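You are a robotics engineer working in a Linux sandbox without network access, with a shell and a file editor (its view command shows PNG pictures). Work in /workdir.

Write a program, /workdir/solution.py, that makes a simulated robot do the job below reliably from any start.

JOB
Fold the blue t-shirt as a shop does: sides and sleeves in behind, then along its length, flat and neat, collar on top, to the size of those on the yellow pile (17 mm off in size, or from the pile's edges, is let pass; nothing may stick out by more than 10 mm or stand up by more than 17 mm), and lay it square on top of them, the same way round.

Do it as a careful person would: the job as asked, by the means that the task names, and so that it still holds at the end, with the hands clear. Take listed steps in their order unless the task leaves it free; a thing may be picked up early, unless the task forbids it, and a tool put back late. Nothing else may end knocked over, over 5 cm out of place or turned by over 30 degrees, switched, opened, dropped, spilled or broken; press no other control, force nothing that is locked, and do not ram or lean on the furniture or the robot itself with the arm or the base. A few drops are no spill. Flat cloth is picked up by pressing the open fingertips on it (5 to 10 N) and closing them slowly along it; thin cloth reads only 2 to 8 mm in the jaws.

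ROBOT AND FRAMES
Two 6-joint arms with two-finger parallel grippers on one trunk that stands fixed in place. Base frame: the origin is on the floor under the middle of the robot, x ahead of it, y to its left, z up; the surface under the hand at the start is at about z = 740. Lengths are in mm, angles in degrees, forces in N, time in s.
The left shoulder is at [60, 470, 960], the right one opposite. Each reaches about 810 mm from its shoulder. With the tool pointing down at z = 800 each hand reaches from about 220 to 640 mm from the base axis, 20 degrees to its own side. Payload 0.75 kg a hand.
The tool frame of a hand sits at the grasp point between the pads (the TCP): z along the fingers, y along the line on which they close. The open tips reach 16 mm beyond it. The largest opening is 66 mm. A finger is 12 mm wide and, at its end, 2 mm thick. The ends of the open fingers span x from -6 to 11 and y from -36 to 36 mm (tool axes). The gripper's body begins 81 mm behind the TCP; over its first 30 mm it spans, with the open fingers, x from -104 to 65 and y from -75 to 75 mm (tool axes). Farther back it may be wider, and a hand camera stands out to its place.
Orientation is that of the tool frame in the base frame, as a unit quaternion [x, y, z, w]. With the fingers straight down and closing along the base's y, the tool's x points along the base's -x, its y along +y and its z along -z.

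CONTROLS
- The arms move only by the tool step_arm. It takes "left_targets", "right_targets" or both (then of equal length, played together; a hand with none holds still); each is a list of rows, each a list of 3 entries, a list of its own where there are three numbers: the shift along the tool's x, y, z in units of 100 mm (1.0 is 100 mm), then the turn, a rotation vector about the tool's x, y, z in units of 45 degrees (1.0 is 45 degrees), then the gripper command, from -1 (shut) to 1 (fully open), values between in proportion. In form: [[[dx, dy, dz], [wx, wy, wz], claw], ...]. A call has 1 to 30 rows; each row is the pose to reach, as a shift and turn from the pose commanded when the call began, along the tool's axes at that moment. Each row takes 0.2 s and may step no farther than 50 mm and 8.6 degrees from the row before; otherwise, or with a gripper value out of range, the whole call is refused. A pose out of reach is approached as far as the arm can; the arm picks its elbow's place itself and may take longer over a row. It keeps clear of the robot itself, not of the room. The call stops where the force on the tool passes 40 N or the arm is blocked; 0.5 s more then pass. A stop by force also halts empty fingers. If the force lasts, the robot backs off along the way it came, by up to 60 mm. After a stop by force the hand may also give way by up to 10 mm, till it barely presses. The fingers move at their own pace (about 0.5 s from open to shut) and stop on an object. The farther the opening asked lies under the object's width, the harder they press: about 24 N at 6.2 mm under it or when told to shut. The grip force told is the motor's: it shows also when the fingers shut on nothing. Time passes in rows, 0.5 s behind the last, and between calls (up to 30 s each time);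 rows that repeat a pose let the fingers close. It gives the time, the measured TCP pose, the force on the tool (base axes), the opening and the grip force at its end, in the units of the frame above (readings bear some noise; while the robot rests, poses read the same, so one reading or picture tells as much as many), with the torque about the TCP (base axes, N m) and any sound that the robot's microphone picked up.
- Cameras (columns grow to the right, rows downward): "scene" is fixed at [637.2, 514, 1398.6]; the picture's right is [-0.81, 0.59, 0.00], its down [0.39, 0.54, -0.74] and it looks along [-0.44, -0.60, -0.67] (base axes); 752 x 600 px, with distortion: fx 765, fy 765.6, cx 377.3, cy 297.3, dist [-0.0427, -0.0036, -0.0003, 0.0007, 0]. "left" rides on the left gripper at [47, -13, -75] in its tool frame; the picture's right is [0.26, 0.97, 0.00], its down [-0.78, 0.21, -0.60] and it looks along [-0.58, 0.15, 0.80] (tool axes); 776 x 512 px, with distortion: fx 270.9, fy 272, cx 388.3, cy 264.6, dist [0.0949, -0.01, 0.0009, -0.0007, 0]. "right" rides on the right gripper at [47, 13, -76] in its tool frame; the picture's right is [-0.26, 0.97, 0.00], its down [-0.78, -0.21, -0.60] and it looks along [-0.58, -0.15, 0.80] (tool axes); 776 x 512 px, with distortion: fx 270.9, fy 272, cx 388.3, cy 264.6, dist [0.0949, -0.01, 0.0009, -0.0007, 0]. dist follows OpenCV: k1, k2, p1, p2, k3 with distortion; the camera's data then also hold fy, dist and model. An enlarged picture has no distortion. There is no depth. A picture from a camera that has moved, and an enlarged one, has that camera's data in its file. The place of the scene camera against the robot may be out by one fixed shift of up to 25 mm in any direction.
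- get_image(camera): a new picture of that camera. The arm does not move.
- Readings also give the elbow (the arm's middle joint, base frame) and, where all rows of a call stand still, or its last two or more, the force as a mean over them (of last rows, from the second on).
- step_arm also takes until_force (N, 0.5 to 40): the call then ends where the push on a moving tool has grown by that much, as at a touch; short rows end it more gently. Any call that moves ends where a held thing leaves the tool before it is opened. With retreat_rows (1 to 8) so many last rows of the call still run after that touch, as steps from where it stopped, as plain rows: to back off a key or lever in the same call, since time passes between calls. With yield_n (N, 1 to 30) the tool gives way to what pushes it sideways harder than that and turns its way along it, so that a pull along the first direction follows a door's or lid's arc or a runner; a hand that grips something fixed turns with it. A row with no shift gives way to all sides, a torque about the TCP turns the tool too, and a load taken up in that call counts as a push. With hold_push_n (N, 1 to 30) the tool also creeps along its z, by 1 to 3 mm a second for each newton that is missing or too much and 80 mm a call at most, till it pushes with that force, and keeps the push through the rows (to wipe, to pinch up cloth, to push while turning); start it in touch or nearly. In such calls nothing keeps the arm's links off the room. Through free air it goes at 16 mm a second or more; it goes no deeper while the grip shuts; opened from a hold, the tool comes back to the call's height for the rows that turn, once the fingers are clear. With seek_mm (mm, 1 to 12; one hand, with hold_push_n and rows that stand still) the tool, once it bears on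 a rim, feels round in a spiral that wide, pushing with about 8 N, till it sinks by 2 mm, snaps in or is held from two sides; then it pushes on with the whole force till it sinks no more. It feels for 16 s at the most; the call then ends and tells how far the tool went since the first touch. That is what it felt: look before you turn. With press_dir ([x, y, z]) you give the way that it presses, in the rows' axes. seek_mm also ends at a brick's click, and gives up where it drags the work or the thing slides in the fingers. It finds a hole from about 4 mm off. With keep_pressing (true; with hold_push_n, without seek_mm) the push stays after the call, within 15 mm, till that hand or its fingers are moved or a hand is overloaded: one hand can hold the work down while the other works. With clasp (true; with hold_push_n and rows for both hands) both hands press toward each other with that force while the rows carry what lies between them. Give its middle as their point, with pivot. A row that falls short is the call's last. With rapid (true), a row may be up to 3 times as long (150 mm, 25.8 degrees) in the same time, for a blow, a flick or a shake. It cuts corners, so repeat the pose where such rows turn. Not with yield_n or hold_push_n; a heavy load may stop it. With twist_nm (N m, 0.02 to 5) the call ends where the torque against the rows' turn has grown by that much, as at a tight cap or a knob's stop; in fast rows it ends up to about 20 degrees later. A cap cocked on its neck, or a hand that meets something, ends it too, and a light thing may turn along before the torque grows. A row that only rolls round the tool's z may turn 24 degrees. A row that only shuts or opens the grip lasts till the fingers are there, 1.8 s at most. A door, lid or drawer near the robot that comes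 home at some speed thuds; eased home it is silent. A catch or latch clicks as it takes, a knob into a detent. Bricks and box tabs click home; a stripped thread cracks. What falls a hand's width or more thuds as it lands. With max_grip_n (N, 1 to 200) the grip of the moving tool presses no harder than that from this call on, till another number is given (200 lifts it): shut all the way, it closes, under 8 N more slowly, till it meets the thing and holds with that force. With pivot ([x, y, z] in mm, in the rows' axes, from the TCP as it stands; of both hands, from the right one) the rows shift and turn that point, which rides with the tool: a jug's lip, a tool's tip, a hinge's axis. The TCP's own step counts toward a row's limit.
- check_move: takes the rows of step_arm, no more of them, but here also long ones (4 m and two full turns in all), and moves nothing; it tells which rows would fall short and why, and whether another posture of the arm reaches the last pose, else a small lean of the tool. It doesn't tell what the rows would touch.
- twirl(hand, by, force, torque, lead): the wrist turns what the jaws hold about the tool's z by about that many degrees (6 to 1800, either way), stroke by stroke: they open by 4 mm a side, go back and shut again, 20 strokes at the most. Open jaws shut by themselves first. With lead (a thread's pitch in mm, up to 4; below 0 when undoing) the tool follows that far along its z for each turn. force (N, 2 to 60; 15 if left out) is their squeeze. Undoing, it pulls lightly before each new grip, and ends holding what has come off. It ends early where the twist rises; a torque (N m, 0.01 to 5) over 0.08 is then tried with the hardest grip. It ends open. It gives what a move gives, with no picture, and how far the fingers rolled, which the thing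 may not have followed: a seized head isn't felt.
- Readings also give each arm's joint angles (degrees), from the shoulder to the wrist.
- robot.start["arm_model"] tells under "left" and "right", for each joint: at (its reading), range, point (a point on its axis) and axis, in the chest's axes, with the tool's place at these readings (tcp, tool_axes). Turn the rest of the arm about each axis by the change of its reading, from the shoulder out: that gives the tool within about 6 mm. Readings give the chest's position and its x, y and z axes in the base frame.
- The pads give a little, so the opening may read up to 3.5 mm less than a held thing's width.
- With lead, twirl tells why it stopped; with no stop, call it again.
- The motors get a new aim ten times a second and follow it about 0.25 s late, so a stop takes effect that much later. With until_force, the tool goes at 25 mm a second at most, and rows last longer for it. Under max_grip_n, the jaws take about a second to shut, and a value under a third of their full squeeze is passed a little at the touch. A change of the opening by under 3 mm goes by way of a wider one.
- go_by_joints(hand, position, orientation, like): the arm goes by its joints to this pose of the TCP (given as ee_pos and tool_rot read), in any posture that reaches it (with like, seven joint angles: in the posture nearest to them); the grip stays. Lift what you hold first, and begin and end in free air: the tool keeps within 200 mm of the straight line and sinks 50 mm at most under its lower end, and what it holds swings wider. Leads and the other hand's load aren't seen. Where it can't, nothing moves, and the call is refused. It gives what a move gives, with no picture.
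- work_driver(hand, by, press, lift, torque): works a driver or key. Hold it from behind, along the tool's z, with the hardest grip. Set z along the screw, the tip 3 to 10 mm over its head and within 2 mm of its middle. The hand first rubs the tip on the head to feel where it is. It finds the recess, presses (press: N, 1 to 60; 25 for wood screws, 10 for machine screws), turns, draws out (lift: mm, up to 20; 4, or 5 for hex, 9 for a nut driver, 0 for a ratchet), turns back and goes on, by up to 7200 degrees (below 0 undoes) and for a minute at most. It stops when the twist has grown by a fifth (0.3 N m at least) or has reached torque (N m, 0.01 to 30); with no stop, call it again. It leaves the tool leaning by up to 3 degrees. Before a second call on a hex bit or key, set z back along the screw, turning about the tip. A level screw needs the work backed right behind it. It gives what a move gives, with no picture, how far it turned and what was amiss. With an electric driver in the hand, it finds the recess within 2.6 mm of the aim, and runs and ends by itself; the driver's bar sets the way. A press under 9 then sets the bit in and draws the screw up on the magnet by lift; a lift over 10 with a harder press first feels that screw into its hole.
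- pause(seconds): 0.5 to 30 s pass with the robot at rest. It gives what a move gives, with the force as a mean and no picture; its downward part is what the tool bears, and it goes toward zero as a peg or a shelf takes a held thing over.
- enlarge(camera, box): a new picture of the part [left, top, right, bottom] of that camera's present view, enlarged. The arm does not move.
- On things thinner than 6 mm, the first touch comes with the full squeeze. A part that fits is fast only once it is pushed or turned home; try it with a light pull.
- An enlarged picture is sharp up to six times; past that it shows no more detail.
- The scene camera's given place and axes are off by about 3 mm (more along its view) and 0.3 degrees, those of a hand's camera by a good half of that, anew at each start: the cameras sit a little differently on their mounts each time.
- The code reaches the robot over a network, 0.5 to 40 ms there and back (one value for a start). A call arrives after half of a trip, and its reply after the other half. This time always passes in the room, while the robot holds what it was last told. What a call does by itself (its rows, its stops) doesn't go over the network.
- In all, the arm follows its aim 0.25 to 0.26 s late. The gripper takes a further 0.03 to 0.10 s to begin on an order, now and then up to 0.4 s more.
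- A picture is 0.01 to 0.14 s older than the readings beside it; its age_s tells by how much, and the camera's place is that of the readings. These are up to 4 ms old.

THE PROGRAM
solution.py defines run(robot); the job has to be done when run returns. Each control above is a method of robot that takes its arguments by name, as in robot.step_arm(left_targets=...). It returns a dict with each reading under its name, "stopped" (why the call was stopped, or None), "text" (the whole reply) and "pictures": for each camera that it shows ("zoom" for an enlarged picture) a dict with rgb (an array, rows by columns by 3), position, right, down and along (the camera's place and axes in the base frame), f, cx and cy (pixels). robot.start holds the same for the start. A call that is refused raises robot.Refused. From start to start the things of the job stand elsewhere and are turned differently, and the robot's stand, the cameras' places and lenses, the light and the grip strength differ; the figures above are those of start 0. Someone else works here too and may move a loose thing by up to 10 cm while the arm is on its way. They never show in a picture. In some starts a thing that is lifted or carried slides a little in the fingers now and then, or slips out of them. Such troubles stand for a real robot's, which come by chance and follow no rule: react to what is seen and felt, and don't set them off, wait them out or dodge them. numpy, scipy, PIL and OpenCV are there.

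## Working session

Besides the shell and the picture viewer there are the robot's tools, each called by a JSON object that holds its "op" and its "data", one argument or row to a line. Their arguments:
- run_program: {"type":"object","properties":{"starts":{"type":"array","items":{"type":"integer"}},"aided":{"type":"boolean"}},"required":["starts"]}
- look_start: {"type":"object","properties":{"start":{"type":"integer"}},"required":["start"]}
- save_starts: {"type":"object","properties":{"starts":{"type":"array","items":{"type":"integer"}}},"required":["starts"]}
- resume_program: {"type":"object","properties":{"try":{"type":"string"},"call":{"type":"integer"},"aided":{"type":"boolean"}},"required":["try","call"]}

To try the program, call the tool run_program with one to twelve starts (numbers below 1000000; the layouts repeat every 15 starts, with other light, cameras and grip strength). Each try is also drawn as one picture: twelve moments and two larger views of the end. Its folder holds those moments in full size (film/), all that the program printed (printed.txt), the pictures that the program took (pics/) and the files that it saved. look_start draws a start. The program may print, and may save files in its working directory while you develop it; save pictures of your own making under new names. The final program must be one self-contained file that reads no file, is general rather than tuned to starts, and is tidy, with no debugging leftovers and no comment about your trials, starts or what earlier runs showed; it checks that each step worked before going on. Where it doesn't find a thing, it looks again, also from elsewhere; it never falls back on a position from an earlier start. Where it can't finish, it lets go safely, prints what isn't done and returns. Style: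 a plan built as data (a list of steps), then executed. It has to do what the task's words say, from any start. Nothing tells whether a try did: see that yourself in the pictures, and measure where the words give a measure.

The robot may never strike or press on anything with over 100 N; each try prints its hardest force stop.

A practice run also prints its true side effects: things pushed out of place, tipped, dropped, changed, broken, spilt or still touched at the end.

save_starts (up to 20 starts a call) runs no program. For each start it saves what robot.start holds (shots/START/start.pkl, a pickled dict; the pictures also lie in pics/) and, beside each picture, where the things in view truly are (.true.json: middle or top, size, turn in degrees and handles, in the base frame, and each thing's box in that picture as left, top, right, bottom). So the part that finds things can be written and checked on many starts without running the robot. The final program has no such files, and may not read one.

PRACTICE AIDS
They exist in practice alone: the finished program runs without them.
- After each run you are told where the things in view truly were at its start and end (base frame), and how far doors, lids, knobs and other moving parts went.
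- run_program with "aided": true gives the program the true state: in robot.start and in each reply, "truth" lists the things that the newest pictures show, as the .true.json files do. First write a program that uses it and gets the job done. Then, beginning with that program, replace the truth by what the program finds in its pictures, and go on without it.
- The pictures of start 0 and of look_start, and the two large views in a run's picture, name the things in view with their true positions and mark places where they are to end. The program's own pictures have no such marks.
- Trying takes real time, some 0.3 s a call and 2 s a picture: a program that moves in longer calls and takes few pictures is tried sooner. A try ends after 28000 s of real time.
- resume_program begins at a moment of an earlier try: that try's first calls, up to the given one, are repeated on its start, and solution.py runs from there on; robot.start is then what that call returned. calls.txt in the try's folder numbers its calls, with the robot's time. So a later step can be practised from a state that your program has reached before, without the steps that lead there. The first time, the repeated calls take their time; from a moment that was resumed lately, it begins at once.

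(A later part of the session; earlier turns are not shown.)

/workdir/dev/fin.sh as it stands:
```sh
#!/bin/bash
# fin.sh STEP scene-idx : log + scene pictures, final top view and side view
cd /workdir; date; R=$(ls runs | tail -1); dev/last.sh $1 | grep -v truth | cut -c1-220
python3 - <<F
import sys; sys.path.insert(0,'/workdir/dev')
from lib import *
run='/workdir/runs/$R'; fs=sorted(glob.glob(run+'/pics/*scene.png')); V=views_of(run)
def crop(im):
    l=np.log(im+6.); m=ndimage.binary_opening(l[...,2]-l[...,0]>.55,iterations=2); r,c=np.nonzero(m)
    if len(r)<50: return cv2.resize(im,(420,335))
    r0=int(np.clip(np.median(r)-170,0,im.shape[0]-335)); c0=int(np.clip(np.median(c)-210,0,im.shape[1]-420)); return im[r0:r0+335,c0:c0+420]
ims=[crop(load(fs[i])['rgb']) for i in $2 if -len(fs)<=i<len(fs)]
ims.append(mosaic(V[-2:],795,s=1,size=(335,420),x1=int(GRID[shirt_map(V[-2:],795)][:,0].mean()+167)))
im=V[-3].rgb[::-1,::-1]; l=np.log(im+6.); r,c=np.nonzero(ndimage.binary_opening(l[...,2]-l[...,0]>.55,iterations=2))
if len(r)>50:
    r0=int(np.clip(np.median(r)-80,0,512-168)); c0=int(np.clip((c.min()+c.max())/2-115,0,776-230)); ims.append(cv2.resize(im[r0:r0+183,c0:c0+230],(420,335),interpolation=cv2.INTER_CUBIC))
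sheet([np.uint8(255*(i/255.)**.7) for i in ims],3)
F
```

```bash
cd /workdir; dev/fin.sh lay_on_pile "[2,3,4,6]"; cat src/e_steps.py
```

```text
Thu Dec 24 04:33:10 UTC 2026
080_start7
===== lay_on_pile call 1 t 347.4
packet [574.8 -35.6] -5.2 [219.9 190.4] widths [185.4,186.3,182.3,178.1,173.2] middles [16.8,17.7,19.6,21,9.7]
peek packet [[ 296,137,1158],[ 297,-199,1156]] [[[647,-38,762],[658,-19,753],[612,3,749],[537,-82,749]],[653,-47,761],789] [[401,227],-91)]
pinch miss {left: [-0.5,-3.1,-2],right: [-1.6,-1.6,1.9]}
widths [4.6,6.6]
peek pinched [[487,38,746],[474,-97,751]] [[[643,-40,762],[653,-20,752],[608,2,751],[530,-87,749]],[649,-51,761],787] [[401,227],-91)]
peek hung [[536,35,998],[ 524,-101,1002]] [[[535,-17,820],[538,3,813],[544,13,868],[538,-77,934]],[569,-49,828],1020] [[401,227],-91)]
peek over [[ 491,288,1021],[ 492,151,1012]] [[[492,243,840],[494,262,833],[500,269,887],[507,184,951]],[532,206,848],1038] [[401,227],-91)]
peek touch [[469,293,954],[467,151,937]] [[[487,242,784],[489,268,785],[469,276,816],[472,184,872]],[515,221,779],971] [[401,227],-91)]
peek low [[328,294,852],[326,148,835]] [[[471,238,795],[477,272,789],[437,276,798],[392,190,791]],[497,217,784],867] [[401,227],-91)]
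miss {left: [ 3.6,-0.3,2.1],right: [ 0.2,-3.1,6.9]}
peek laid [[319,296,812],[315,147,816]] [[[468,235,796],[476,271,789],[435,273,799],[388,187,792]],[487,209,786],832] [[401,227],-91)]
done [-2. -4] [212. 212]
peek done [[ 327,267,1118],[ 330,-301,1077]] [[[469,236,794],[476,271,789],[435,273,799],[388,187,792]],[488,208,784],820] [[401,227],-91)]
===== put_pile_back call 38 t 400.3

# ---------------------------------------------------------------- steps

class Job:
    """What the steps hand on to one another."""

    def __init__(self, robot):
        self.arms = Arms(robot)
        self.lane = 0.0
        self.first_pinch = None
        self.holder = None
        self.held_by_tip = False
        self.hem_hand = None
        self.span = None
        self.ahead = 0.0
        self.pile = None
        self.pile_shift = np.zeros(2)

    @property
    def centre(self):
        return float(np.clip(self.lane - 35, -140, 0))

    @property
    def middle(self):
        """The part of the lane where both hands reach the far corners."""
        return float(np.clip(self.lane, -170, 60))


def calibrate(job):
    arms, views = job.arms, {hand: [] for hand in HANDS}
    for hand in HANDS:
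        arms.take_aim(hand)
    for x, y, z, yaw, lean in ((330, 300, 1100, 0, 0), (420, 340, 1130, 65, 45), (400, 300, 1000, 20, 15),
                               (330, 260, 970, -65, 15), (330, 280, 1100, -95, 30)):
        arms.swing({hand: (mirrored(hand, x, y, z), tool(SIDE[hand] * yaw, lean)) for hand in HANDS}, jaws=OPEN)
        for hand in HANDS:
            views[hand].append(arms.look(hand))
    for hand in HANDS:
        arms.zero[hand] = joint_zeros(views[hand])
    job.lane = free_lane(views["left"] + views["right"])
    log('zero', arms.zero, 'lane', job.lane)  #dbg


def lift(job, hand):
    """Raise one hand with its cloth towards the middle of the lane."""
    arms = job.arms
    above = at((arms.place(hand)[:2] + (440, job.middle / 2)) / 2, 1080)
    arms.trace([arms.shifted({hand: 70 * UP}), {hand: (above, leaned(hand, above, tool(bearing(hand, above)), 30))}])


def pick_up(job):
    arms = job.arms
    if job.first_pinch:
        (hand, spot), heights, job.first_pinch = job.first_pinch, [TABLE], None
    else:
        views = overlook(arms, job.lane)
        depth = ndimage.distance_transform_edt(shirt_map(views, TABLE + 25))
        inner = GRID[depth > 0.6 * depth.max()]
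        spot = inner[np.linalg.norm(inner - (400, 0), axis=1).argmin()]
        hand, heights = "left" if spot[1] > 0 else "right", [TABLE + 25, TABLE]
    arms.swing({OTHER[hand]: rest_pose(OTHER[hand])})
    for z in heights:
        if pinch(arms, {hand: (at(spot, z), pinch_axes(hand, at(spot, z)), 50)}, press=z == TABLE):
            break
    check_hold(arms, [hand])
    lift(job, hand)
    job.holder, job.held_by_tip, job.hem_hand = hand, False, None


def take_diagonal(job):
    """From tip to lowest tip, until the hands hold a hem corner and the opposite sleeve."""
    arms = job.arms
    for _ in range(7):
        hang(arms, job.holder)
        span = grab_lowest(arms, job.holder)
        log('span', span)  #dbg
        if span is None:
            continue
        points = {hand: np.array([470, job.middle / 2 + SIDE[hand] * max(span - 50, 240) / 2, 1230]) for hand in HANDS}
        arms.swing({hand: (point, leaned(hand, point, tool(bearing(hand, point)), 40)) for hand, point in points.items()})
        check_hold(arms)
        if job.held_by_tip and span > 440:
            job.span = span
            return
        arms.shift({job.holder: 20 * UP}, 40, jaws=OPEN)
        job.holder, job.held_by_tip, job.hem_hand = OTHER[job.holder], True, None
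    raise Setback("the shirt does not hang out to its full length")


def take_sleeves(job):
    """Lay the loose sleeve on the table and change the hem corner for it: it lies on that corner's side."""
    arms = job.arms

    def station(x, z):
        return abreast(x, job.middle, z, job.span - 10, 50 if x > 450 else 70, 15 if x > 450 else 0)

    arms.trace([station(520, 1140)], rest=3)
    arms.trace([station(515, 1080), station(400, 920), station(325, 860), station(285, 835)], 160)
    check_hold(arms)
    hand = job.hem_hand or job.holder
    let_go(arms, [hand])
    point = np.array([400, job.middle + SIDE[hand] * 200, 1150])
    arms.swing({hand: (point, leaned(hand, point, tool(-25 * SIDE[hand], 12)))}, jaws=OPEN)
    view = arms.look(hand)
    points = GRID[shirt_map([view])]
    points = points[SIDE[hand] * (points[:, 1] - job.middle) > -170]
    tip = outermost(points, heading(0), 12)
    log('far tip', hand, tip - (0, job.middle))  #dbg
    if SIDE[hand] * (tip[1] - job.middle) < 0:
        job.holder = job.hem_hand = OTHER[hand]
        lift(job, job.holder)
        return take_diagonal
    tip = outermost(points, heading(15 * SIDE[hand]))
    outward = angle_of(tip - points[np.linalg.norm(points - tip, axis=1) < 50].mean(0))
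    spot = at(tip - 14 * heading(outward), TABLE)
    pinch(arms, {hand: (spot, pinch_axes(hand, spot, outward, 1.5), 44)})
    check_hold(arms)
    arms.shift({hand: 80 * UP for hand in HANDS})


def lay_by_sleeves(job):
    """Spread the hem out, away from the robot."""
    arms = job.arms

    def station(x, z):
        return abreast(x, job.middle, z, 400, 50 if x > 450 else 70, 15 if x > 450 else 0)

    arms.trace([station(430, 1100), station(515, 1170)], rest=4)
    arms.trace([station(510, 1100), station(380, 935), station(315, 870), station(280, 825)], 160)
    check_hold(arms)
    let_go(arms, HANDS)


def take_hem(job):
    """Pinch both hem corners, provided that the front lies down; else begin again with the hands changed over."""
    arms = job.arms
    views = overlook(arms, job.middle)
    mask = shirt_map(views)
    points = GRID[mask]
    points = points[points[:, 0] > points[:, 0].max() - 130]
    corners = {hand: outermost(points, heading(40 * SIDE[hand])) for hand in HANDS}
    across, middle = corners["left"] - corners["right"], (corners["left"] + corners["right"]) / 2
    ahead = angle_of(across) - 90
    log('hem', corners, length(across), ahead, 'print', print_area(views, mask))  #dbg
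    if not 270 < length(across) < 350 or abs(ahead) > 30:
        raise Setback("the hem does not lie spread out")
    if print_area(views, mask) > 250:
        hand = "left" if middle[1] > 0 else "right"
        job.first_pinch = hand, middle - 70 * heading(ahead) - 100 * heading(ahead + 90 * SIDE[hand])
        return pick_up
    outward = {hand: ahead + 45 * SIDE[hand] for hand in HANDS}
    spots = {hand: at(corners[hand] - 6 * heading(outward[hand]), TABLE) for hand in HANDS}
    pinch(arms, {hand: (spots[hand], pinch_axes(hand, spots[hand], outward[hand]), 34) for hand in HANDS},
          closer_tip(outward, 6))
    check_hold(arms)
    job.span = length(fingertips(arms, "left") - fingertips(arms, "right"))
    arms.shift({hand: 70 * UP for hand in HANDS})


def lay_by_hem(job):
    """Draw the shirt flat, front down, with its collar at the table's near edge."""
    arms = job.arms

    def station(x, height):
        return abreast(x, job.centre, TABLE + 32 + height, job.span + 10, 60 if x < 500 else 45)

    arms.trace([station(440, 250), station(300, 470), station(215, 470)], rest=4)
    peek(arms, 'hang')  #dbg
    arms.trace([station(x, height) for x, height in P['lay']], 140)
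    check_hold(arms)
    let_go(arms, HANDS)


def survey(job, z=TABLE + 6):
    return Outline(shirt_map(overlook(job.arms, job.centre), z), job.ahead)


def fold_sleeve(job, hand):
    """Carry the cuff over an arc, as far as it takes to bring the fold to the packet's edge."""
    arms, side, shirt = job.arms, SIDE[hand], survey(job)
    if hand == "left":
        job.ahead = shirt.straighten((24, 48), (260, 380))
        line = shirt.middle(260, 380)
    else:
        line = shirt.edge("left", 60, 160) - PACKET[1] / 2
    grip = shirt.edge(hand, 117, 133) - 5 * side
    start, end = shirt.point(125, grip), shirt.point(125 + P['dx'], 2 * (line + side * P['fold'][hand]) - grip)
    axes = pinch_axes(hand, at(start, TABLE), job.ahead + 90)
    pinch(arms, {hand: (at(start, TABLE), axes, 34)})
    log('sleeve', line, start, end, arms.reading[hand + '_width'])  #dbg
    check_hold(arms, [hand])
    arms.trace([{hand: carrying(hand, at(start + part * (end - start), TABLE + height), axes)}
                for part, height in ((0.06, 50), (0.3, 95), (0.6, 95), (0.88, 62), (1, 30))], 110)
    check_hold(arms, [hand])
    let_go(arms, [hand])


def fold_left_sleeve(job):
    return fold_sleeve(job, "left")


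def fold_right_sleeve(job):
    return fold_sleeve(job, "right")


def fold_sides(job):
    """Bring both hem corners in over the back and draw the side seams taut."""
    arms, shirt = job.arms, survey(job, TABLE + 8)
    job.ahead = shirt.straighten((40, 80), (160, 200))
    hem = shirt.points[shirt.local[:, 0] > shirt.near + shirt.size[0] - 100]
    grips = {}
    for hand in HANDS:
        tip = outermost(hem, heading(job.ahead + 65 * SIDE[hand]))
        outward = angle_of(tip - hem[np.linalg.norm(hem - tip, axis=1) < 50].mean(0))
        spot = at(tip - 12 * heading(outward), TABLE)
        grips[hand] = spot, pinch_axes(hand, spot, outward), 44
    collar, middle = shirt.point(0, shirt.middle(30, 110)), (grips["left"][0] + grips["right"][0])[:2] / 2
    job.ahead = angle_of(middle - collar)
    axes = np.array([heading(job.ahead), heading(job.ahead + 90)])
    pinch(arms, grips)
    log('widths', [arms.reading[h + '_width'] for h in HANDS], collar, middle, job.ahead); peek(arms, 'pinched')  #dbg
    check_hold(arms)

    def station(along, across, height, yaw, lean, roll):
        return {hand: held(at(collar + np.array([along, SIDE[hand] * across]) @ axes, TABLE + height),
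                           sideways(hand, 0, yaw, lean, roll)) for hand in HANDS}

    arms.trace([station(*stop) for stop in P['tube'][:-1]], 100)
    arms.trace([arms.trued(station(*P['tube'][-1]))], 60)
    check_hold(arms)
    peek(arms, 'taut')  #dbg
    let_go(arms, HANDS)


def fold_length(job):
    """Turn the shoulders over onto the hem, so that the collar ends on top and a little beyond it."""
    arms, strip = job.arms, survey(job, TABLE + 12)
    job.ahead = strip.straighten((40, 80), (240, 320))
    peek(arms, 'strip')  #dbg
    log('strip', strip.near, strip.size, strip.ahead, 'widths', [strip.width(a, a + 20) for a in range(30, 390, 50)], 'middles', [strip.middle(a, a + 20) for a in range(30, 390, 50)])  #dbg
    line, half = strip.middle(36, 60), strip.width(36, 60) / 2 - P['in0']
    pinch(arms, {hand: (at(strip.point(P['s0'], line + SIDE[hand] * half), TABLE),
                        sideways(hand, job.ahead, P['yaw0'], -12, 0), P['open0']) for hand in HANDS})
    log('widths', [arms.reading[h + '_width'] for h in HANDS]); peek(arms, 'pinched')  #dbg
    check_hold(arms)

    def station(along, height):
        return {hand: carrying(hand, at(strip.point(along, line + SIDE[hand] * (half + P['out'])), TABLE + height),
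                               sideways(hand, job.ahead, P['yaw0'], -12, 0)) for hand in HANDS}

    arms.trace([station(*stop) for stop in P['arc'][:3]], 100)
    peek(arms, 'mid')  #dbg
    arms.trace([station(*stop) for stop in P['arc'][3:-1]], 100)
    arms.trace([arms.trued(station(*P['arc'][-1]))], 60)
    check_hold(arms)
    peek(arms, 'laid')  #dbg
    let_go(arms, HANDS, 36)


def find_pile(job):
    job.pile = pile_outline(view_pile(job.arms, job.pile.centre))
    log('pile', job.pile.centre, job.pile.ahead, job.pile.size); peek(job.arms, 'pile')  #dbg
    return job.pile


def move_pile(job, shift):
    before = job.pile.centre
    push_pile(job.arms, before, job.pile.ahead, shift)
    job.pile_shift = job.pile_shift + find_pile(job).centre - before


def draw_pile_near(job):
    """Slide the pile to where the right hand, too, can lay the packet on it."""
    for _ in range(2):
        if not _: job.arms.swing({"right": rest_pose("right")})
        pile = find_pile(job) if not _ else job.pile
        reach = pile.centre + np.array([PACKET[0] / 2 - P['s2'], -65]) @ pile.axes - SHOULDER["right"][:2]
        if length(reach) < 772:
            return
        move_pile(job, (760 - length(reach)) / (reach @ pile.axes[1] / length(reach)) * pile.axes[1])


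def lay_on_pile(job):
    """Take the packet by its fold, let it hang, and lay it down the other way up, collar first."""
    arms, pile = job.arms, job.pile
    packet = Outline(shirt_map(overlook(arms, job.centre), TABLE + 18))
    grip = P['s2']
    line, half = packet.middle(24, 44), packet.width(24, 44) / 2 - P['in2']
    log('packet', packet.centre, packet.ahead, packet.size, 'widths', [packet.width(a, a + 10) for a in range(20, 200, 40)], 'middles', [packet.middle(a, a + 10) for a in range(20, 200, 40)]); peek(arms, 'packet')  #dbg
    if P.get('stop'): return  #dbg
    pinch(arms, {hand: (at(packet.point(grip, line + SIDE[hand] * half), TABLE + 6),
                        sideways(hand, packet.ahead, P['yaw2'], 26, P['tilt']), P['open2']) for hand in HANDS})
    log('widths', [arms.reading[h + '_width'] for h in HANDS]); peek(arms, 'pinched')  #dbg
    check_hold(arms)
    spread = half + P['out2']

    def station(middle, ahead, z, leans):
        return {hand: held(at(middle + SIDE[hand] * spread * heading(ahead + 90), z), sideways(hand, ahead, 58, lean, 0))
                for hand, lean in zip(HANDS, leans)}

    arms.trace([station(packet.point(grip + back, line), packet.ahead, TABLE + height, (lean, lean))
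                for back, height, lean in ((5, 60, 30), (30, 135, 38), (60, 205, 46), (60, 290, 54))], 100)
    peek(arms, 'hung')  #dbg
    goal = pile.centre - (PACKET[0] / 2 - P['back']) * pile.axes[0]

    def over(on, height):
        return station(goal + on * pile.axes[0], pile.ahead, TABLE + PILE_HEIGHT + height, (35 + height / 15, 46 + height / 5.5))

    arms.trace([over(*P['path'][0])], 120)
    check_hold(arms)
    peek(arms, 'over')  #dbg
    arms.trace([over(*stop) for stop in P['path'][1:3]], 80)
    peek(arms, 'touch')  #dbg
    arms.trace([over(*stop) for stop in P['path'][3:-1]], 80)
    peek(arms, 'low')  #dbg
    last = over(*P['path'][-1])
    arms.trace([arms.trued(last)], 50)
    log('miss', {h: arms.place(h) - last[h][0] for h in HANDS}); peek(arms, 'laid')  #dbg
    let_go(arms, HANDS, 50)
    arms.swing({"right": rest_pose("right")})
    arms.swing({'right': (np.array([pile.centre[0] - 40, pile.centre[1] - 230, 850]), tool(70, 62))}); arms.look('right'); arms.swing({'right': rest_pose('right')})  #dbg
    done = Outline(shirt_map(view_pile(arms, pile.centre), TABLE + PILE_HEIGHT + 18), pile.ahead)  #dbg
    log('done', done.centre - pile.centre, done.size); peek(arms, 'done')  #dbg


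def put_pile_back(job):
    if length(job.pile_shift) > 12:
        push_pile(job.arms, job.pile.centre, job.pile.ahead, -job.pile_shift)
        view_pile(job.arms, job.pile.centre - job.pile_shift); peek(job.arms, 'back')  #dbg
```

View /workdir/view/a.png

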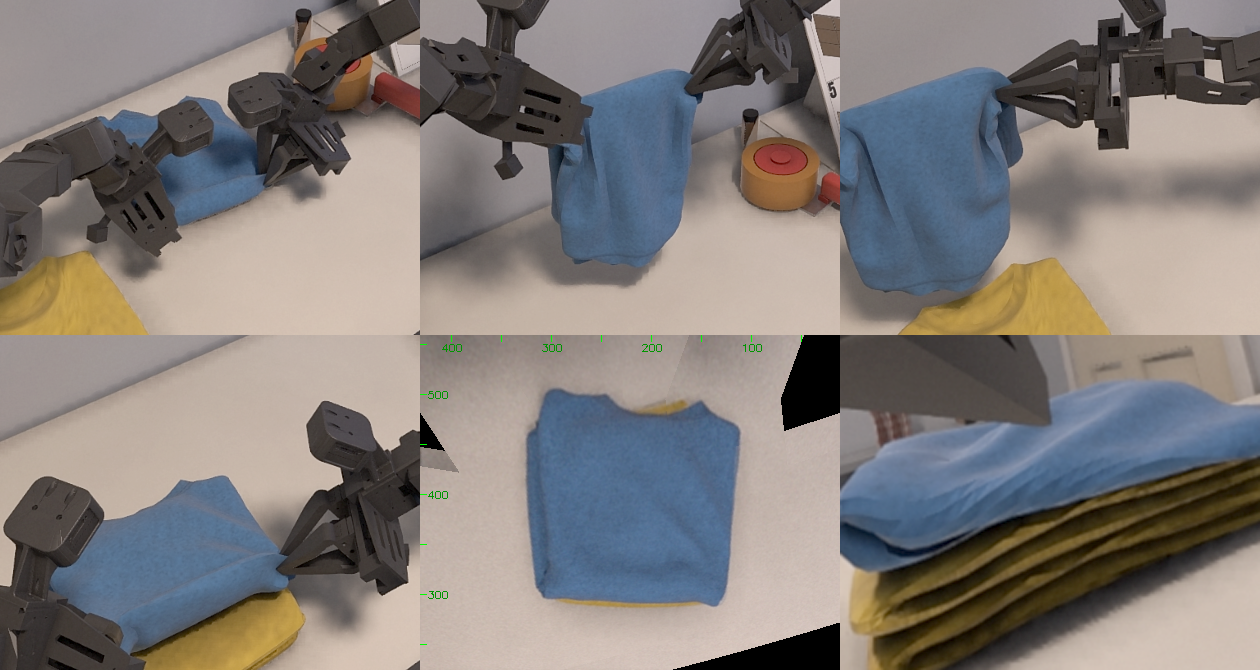

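```bash
cd /workdir; cat src/a_geometry.py src/b_arms.py
```

```text
"""Fold the blue t-shirt and lay it on the yellow pile. Lengths in mm, angles in degrees."""
import itertools

import cv2
import numpy as np
from scipy import ndimage
from scipy.spatial.transform import Rotation, Slerp
import json, pickle, time  #dbg
LOG = open('log.txt', 'w')  #dbg
np.set_printoptions(precision=1, suppress=True, linewidth=200)  #dbg
def log(*a): print(__import__('re').sub(r'(\.\d)\d+', r'\1', ' '.join(map(str, a)).replace('np.float64', '')) if a[0] != '  look' else ' '.join(map(str, a)), file=LOG, flush=True)  #dbg

HANDS = ("left", "right")
OTHER = {"left": "right", "right": "left"}
SIDE = {"left": 1, "right": -1}
SHOULDER = {hand: np.array([60.0, 470.0 * SIDE[hand], 960.0]) for hand in HANDS}
MIRROR = {"left": np.array([-1, 1, 1, -1, 1, -1]), "right": np.ones(6)}
UPPER_ARM, FOREARM, HAND_LENGTH, ELBOW_KINK = 305.9, 300.0, 199.7, 11.3
FINGERS_DOWN = np.diag([-1.0, 1.0, -1.0])
OPEN, SHUT = 66.0, 0.0
GRIPPER_BODY = np.array([*itertools.product((-36, 36), (-76, 76), (-81, -111)),
                         *itertools.product((-104, 65), (-30, 30), (-81, -111))], float)
FINGERTIP, GRIP_DEPTH = 16.0, 12.0
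PACKET = np.array([226.0, 186.0])
PILE_HEIGHT = 42.0
P = {}  #dbg
TABLE, STAND_FACE, STAND_TOP = 740.0, 190.0, 835.0
UP = np.array([0.0, 0.0, 1.0])


class Setback(Exception):
    """A step did not give what the next one needs."""


# ---------------------------------------------------------------- geometry

def wrap(angle, period=360):
    return (angle + period / 2) % period - period / 2


def heading(angle):
    return np.array([np.cos(np.radians(angle)), np.sin(np.radians(angle))])


def angle_of(vector):
    return float(np.degrees(np.arctan2(vector[1], vector[0])))


def length(vector):
    return float(np.linalg.norm(vector))


def at(point, z):
    return np.array([point[0], point[1], z], float)


def about(axis, angle):
    """Rotation about the x (0), y (1) or z (2) axis."""
    c, s = heading(angle)
    i, j = (axis + 1) % 3, (axis + 2) % 3
    matrix = np.eye(3)
    matrix[i, i], matrix[i, j], matrix[j, i], matrix[j, j] = c, -s, s, c
    return matrix


def turn_between(first, second):
    return float(np.degrees(np.arccos(np.clip((np.trace(first.T @ second) - 1) / 2, -1, 1))))


def tool(yaw=0.0, lean=0.0, toward=None):
    """Fingers down and turned by yaw, then leaned so that the tips point to the bearing toward."""
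    toward = yaw if toward is None else toward
    return about(2, toward) @ about(1, -lean) @ about(2, yaw - toward) @ FINGERS_DOWN


def sideways(hand, ahead, yaw, lean, roll):
    """Fingers pointing in at a strip of cloth from the hand's own side; at a roll of 90 one lies under the other."""
    return tool(ahead - SIDE[hand] * yaw, lean) @ about(2, SIDE[hand] * roll)


def bearing(hand, point):
    return angle_of(np.asarray(point)[:2] - SHOULDER[hand][:2])


def links(q):
    """The frames of an arm's six links."""
    angles = (q[0], q[1] + ELBOW_KINK - 90, q[2] - ELBOW_KINK, q[3], q[4], q[5])
    return list(itertools.accumulate(map(about, (2, 1, 1, 0, 1, 0), angles), np.matmul))


def joint_axes(q):
    return np.array([frame[:, axis] for frame, axis in zip(links(q), (2, 1, 1, 0, 1, 0))])


def forward(hand, q):
    _, upper, fore, _, _, last = links(q)
    point = SHOULDER[hand] + UPPER_ARM * upper[:, 0] + FOREARM * fore[:, 0] + HAND_LENGTH * last[:, 0]
    return point, np.column_stack([-last[:, 2], last[:, 1], last[:, 0]])


def stretch(hand, point, axes):
    """Distance from the shoulder to the wrist."""
    return length(point - HAND_LENGTH * axes[:, 2] - SHOULDER[hand])


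def inverse(hand, point, axes, roll=0.0):
    """Joint angles for a tool pose, with the forearm's roll nearest to the given one."""
    wrist = point - HAND_LENGTH * axes[:, 2] - SHOULDER[hand]
    d = min(length(wrist), UPPER_ARM + FOREARM - 1)
    rise = angle_of((length(wrist[:2]), wrist[2]))
    rise += np.degrees(np.arccos((UPPER_ARM ** 2 + d ** 2 - FOREARM ** 2) / (2 * UPPER_ARM * d)))
    bend = np.degrees(np.arccos((d ** 2 - UPPER_ARM ** 2 - FOREARM ** 2) / (2 * UPPER_ARM * FOREARM)))
    fore = about(2, angle_of(wrist)) @ about(1, bend - rise)
    m = fore.T @ np.column_stack([axes[:, 2], axes[:, 1], -axes[:, 0]])
    q4, q5 = angle_of((-m[2, 0], m[1, 0])), angle_of((m[0, 0], length(m[1:, 0])))
    if abs(wrap(q4 - roll)) > 90:
        q4, q5 = wrap(q4 + 180), -q5
    rest = (about(0, q4) @ about(1, q5)).T @ m
    return np.array([angle_of(wrist), 90 - ELBOW_KINK - rise, bend + ELBOW_KINK, q4, q5, angle_of(rest[1:, 1])])


def roll_limit(q):
    """A nearly straight wrist tilts sideways only by spinning the forearm; this much of that is allowed."""
    bent, sideways = np.abs(q[4] * heading(q[3]))
    return 3 * bent + 6 * max(0.0, sideways - 15)


def with_roll(hand, point, q, roll):
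    """Joint angles near q with the given roll of the forearm: the tool stays on the point and tilts a little."""
    excess = wrap(q[3] - roll)
    q = np.r_[q[:3], roll, q[4] * heading(excess)[0], wrap(q[5] + excess)]
    for _ in range(5 if excess else 0):
        q[:3] = inverse(hand, point, forward(hand, q)[1])[:3]
    return q


def easy_inverse(hand, point, axes):
    q = inverse(hand, point, axes)
    return with_roll(hand, point, q, np.clip(q[3], -roll_limit(q), roll_limit(q)))


def joint_path(hand, start, poses):
    """Joint angles along tool poses; the wrist turns over only where it cannot keep its usual posture."""
    path = [start] + [easy_inverse(hand, *pose) for pose in poses]
    if np.abs(np.diff(path, axis=0)[:, 3:]).max() < 45:
        return path
    path = [start]
    for point, axes in poses:
        last = path[-1]
        q = inverse(hand, point, axes, last[3])
        roll = last[3] + wrap(q[3] - last[3]) * q[4] ** 2 / (q[4] ** 2 + 8 ** 2)
        q = with_roll(hand, point, q, np.clip(roll, -165, 165))
        path.append(np.r_[q[:5], np.clip(last[5] + wrap(q[5] - last[5]), -165, 165)])
    return path


def reaches(hand, point, axes, limit=570.0):
    body = point + GRIPPER_BODY @ axes.T
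    if not 170 < stretch(hand, point, axes) < limit or np.any((body[:, 0] < STAND_FACE) & (body[:, 2] < STAND_TOP)):
        return False
    q = inverse(hand, point, axes)
    return -98 < q[1] < 69 and abs(q[3]) < min(80, roll_limit(q) + 1) and -98 < q[4] < 119 and abs(q[5]) < 165


def leaned(hand, point, axes, least=0, limit=570.0):
    """The given tool axes, leaned away from the shoulder no more than it takes to reach the point."""
    frame = about(2, bearing(hand, point))
    for lean in range(least, 100, 2):
        tilted = frame @ about(1, -lean) @ frame.T @ axes
        if reaches(hand, point, tilted, limit + max(0, lean - 40) * 0.6):
            return tilted
    raise Setback(f"the {hand} hand does not reach {np.round(point)}")


def pinch_axes(hand, tips, closing=None, slack=0.7, least=0):
    """Tool axes that put both fingertips level on a spot, closing as nearly as may be along the given bearing."""
    natural = bearing(hand, tips)
    wanted = natural if closing is None else natural + wrap(closing - 90 - natural, 180)
    choices = sorted(itertools.product(range(-90, 91, 5), range(least, 53, 4)), key=lambda c: abs(c[0]) + slack * c[1])
    for limit in (560, 585):
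        for swivel, lean in choices:
            axes = tool(wanted + swivel, lean)
            point = tips - FINGERTIP * axes[:, 2]
            if reaches(hand, point - 8 * UP, axes, limit) and reaches(hand, point + 70 * UP, axes, limit + 10):
                return axes
    raise Setback(f"the {hand} hand cannot pinch at {np.round(tips)}")


# ---------------------------------------------------------------- motion

class Arms:
    """Both arms, moved in true poses: the joints' zero errors are taken out of aims and readings."""

    ROW_TIME, ROW_SHIFT, ROW_TURN = 0.2, 46.0, 7.8

    def __init__(self, robot):
        self.robot = robot
        self.reading = robot.start
        self.zero = {hand: np.zeros(6) for hand in HANDS}
        self.sent = {hand: self.read_joints(hand) for hand in HANDS}
        self.jaws = {hand: OPEN for hand in HANDS}
        self.truth = None; self.t0 = time.time()  #dbg

    def read_joints(self, hand):
        return np.delete(self.reading[hand + "_joint angles"], 2) * MIRROR[hand]

    def read_pose(self, hand):
        axes = Rotation.from_quat(self.reading[hand + "_tool_rot"]).as_matrix()
        return np.array(self.reading[hand + "_ee_pos"], float), axes

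    def pose(self, hand):
        return forward(hand, self.read_joints(hand) + self.zero[hand])

    def place(self, hand):
        return self.pose(hand)[0]

    def aim(self, hand):
        return forward(hand, self.sent[hand] + self.zero[hand])

    def lift_force(self, hand):
        return self.reading[hand + "_ft_force"][2]

    def holds(self, hand):
        return self.jaws[hand] == SHUT and self.reading[hand + "_width"] > 0.7

    def go_by_joints(self, hand, q):
        point, axes = forward(hand, q)
        self.reading = self.robot.go_by_joints(
            hand=hand, position=point.tolist(), orientation=Rotation.from_matrix(axes).as_quat().tolist(),
            like=np.insert(q * MIRROR[hand], 2, 0).tolist())
        self.sent[hand] = q

    def take_aim(self, hand):
        """Make the robot's commanded pose a known one: the place where the hand stands."""
        self.sent[hand] = inverse(hand, *self.read_pose(hand), self.read_joints(hand)[3])
        try:
            self.go_by_joints(hand, self.sent[hand])
        except self.robot.Refused:
            pass
            log('take_aim refused', hand)  #dbg

    def play(self, tracks):
        """Send rows of (true joint angles, opening) for one hand or both."""
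        for first in range(0, len(next(iter(tracks.values()))), 30):
            chunk = {hand: track[first:first + 30] for hand, track in tracks.items()}
            targets = {}
            for hand, track in chunk.items():
                origin, frame = forward(hand, self.sent[hand])
                targets[hand + "_targets"] = rows = []
                for q, jaws in track:
                    point, axes = forward(hand, q - self.zero[hand])
                    turn = Rotation.from_matrix(frame.T @ axes).as_rotvec(degrees=True)
                    rows.append([(frame.T @ (point - origin) / 100).tolist(), (turn / 45).tolist(),
                                 float(np.clip(2 * jaws / OPEN - 1, -1, 1))])
            self.reading = self.robot.step_arm(**targets)
            for hand, track in chunk.items():
                self.sent[hand], self.jaws[hand] = track[-1][0] - self.zero[hand], track[-1][1]
                log('  t=%.1f r=%.0f #%d' % (self.reading['time'], time.time() - self.t0, self.robot._n), hand[0], self.aim(hand)[0].round(), 'err', self.place(hand) - self.aim(hand)[0], 'rot %.0f' % turn_between(self.pose(hand)[1], self.aim(hand)[1]), 'w', self.reading[hand + '_width'], 'F', self.reading[hand + '_ft_force'], 'q', track[-1][0].round())  #dbg
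            if self.reading["stopped"] or "out of reach" in self.reading["text"]:
                log('STOP', self.reading['text'])  #dbg
                for hand in chunk:
                    self.take_aim(hand)
                raise Setback("a move was cut short")

    def follow(self, paths, speed, jaws=None, rest=0, ease=True):
        """Run along finely sampled joint paths together, at about the given speed."""
        costs = []
        for hand, path in paths.items():
            poses = [forward(hand, q - self.zero[hand]) for q in path]
            costs.append([max(length(b[0] - a[0]) / min(self.ROW_SHIFT, speed * self.ROW_TIME),
                              turn_between(a[1], b[1]) / self.ROW_TURN, np.abs(v - u).max() / 16, 1e-4)
                          for a, b, u, v in zip(poses, poses[1:], path, path[1:])])
        along = np.r_[0, np.cumsum(np.max(costs, axis=0))]
        ramp = 3.0 if ease and along[-1] > 2 else 1.0
        for count in itertools.count(1):
            pace = np.minimum(1, np.minimum(np.arange(1, count + 1), np.arange(count, 0, -1)) / ramp)
            if pace.sum() >= along[-1]:
                break
        marks = np.cumsum(pace) / pace.sum()
        tracks = {}
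        for hand, path in paths.items():
            start = self.jaws[hand]
            end = start if jaws is None else jaws[hand] if isinstance(jaws, dict) else jaws
            track = [(np.array([np.interp(mark * along[-1], along, joint) for joint in np.transpose(path)]),
                      start + (end - start) * mark) for mark in marks]
            tracks[hand] = track[:-1] + [(track[-1][0], end)] * (1 + rest)
        self.play(tracks)

    def swing(self, goals, speed=240, **how):
        """Go to {hand: (point, axes)} with all joints turning evenly."""
        for hand, goal in goals.items():
            if abs(self.read_joints(hand)[3]) > 90 or abs(self.read_joints(hand)[3] - self.sent[hand][3]) > 60:
                self.go_by_joints(hand, easy_inverse(hand, *goal) - self.zero[hand])
        self.follow({hand: np.linspace(self.sent[hand] + self.zero[hand], easy_inverse(hand, *goal), 40)
                     for hand, goal in goals.items()}, speed, **how)

    def trace(self, stations, speed=180, **how):
        """Go in straight lines through a list of {hand: (point, axes)}."""
        paths = {}
        for hand in stations[0]:
            stops, poses = [self.aim(hand)] + [station[hand] for station in stations], []
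            for (p0, a0), (p1, a1) in zip(stops, stops[1:]):
                parts = np.linspace(0, 1, 21)[1:]
                poses += zip(p0 + np.outer(parts, p1 - p0), Slerp([0, 1], Rotation.from_matrix([a0, a1]))(parts).as_matrix())
            paths[hand] = joint_path(hand, self.sent[hand] + self.zero[hand], poses)
        self.follow(paths, speed, **how)

    def shifted(self, shifts):
        return {hand: (self.aim(hand)[0] + shift, self.aim(hand)[1]) for hand, shift in shifts.items()}

    def trued(self, goals):
        """Aims that make up for the joints' present lag and sag."""
        return {hand: (point + self.aim(hand)[0] - self.place(hand), axes) for hand, (point, axes) in goals.items()}

    def shift(self, shifts, speed=150, **how):
        self.trace([self.shifted(shifts)], speed, **how)

    def settle(self, points, rounds=1):
        """Make up for the joints' friction and sag."""
        for _ in range(rounds):
            misses = {hand: point - self.place(hand) for hand, point in points.items()}
            if max(map(length, misses.values())) > 3:
                self.shift(misses)

    def look(self, hand):
        reply = self.robot.get_image(camera=hand)
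        for t in reply.get('truth') or []:  #dbg
            if t['name'].startswith('blue'): self.truth = t; log('  truth', {k: t[k] for k in ('own_corners', 'neck', 'lies_open', 'top_z')})  #dbg
        log('  look', hand, self.robot._n, json.dumps([self.read_joints(hand).tolist(), self.zero[hand].round(2).tolist()]))  #dbg
        return View(hand, reply["pictures"][hand], self.read_joints(hand), self.zero[hand])

def peek(arms, tag):  #dbg
    R = arms.robot.get_image(camera='scene').get('truth') or []  #dbg
    log('peek', tag, [fingertips(arms, h).round() for h in HANDS], *[[t.get(k) for k in ('own_corners', 'neck', 'top_z')] for t in R if t['name'].startswith('blue')], [(t['centre'][:2], t['yaw']) for t in R if 'yellow' in t['name'] and t['centre'][2] > 760])  #dbg
```

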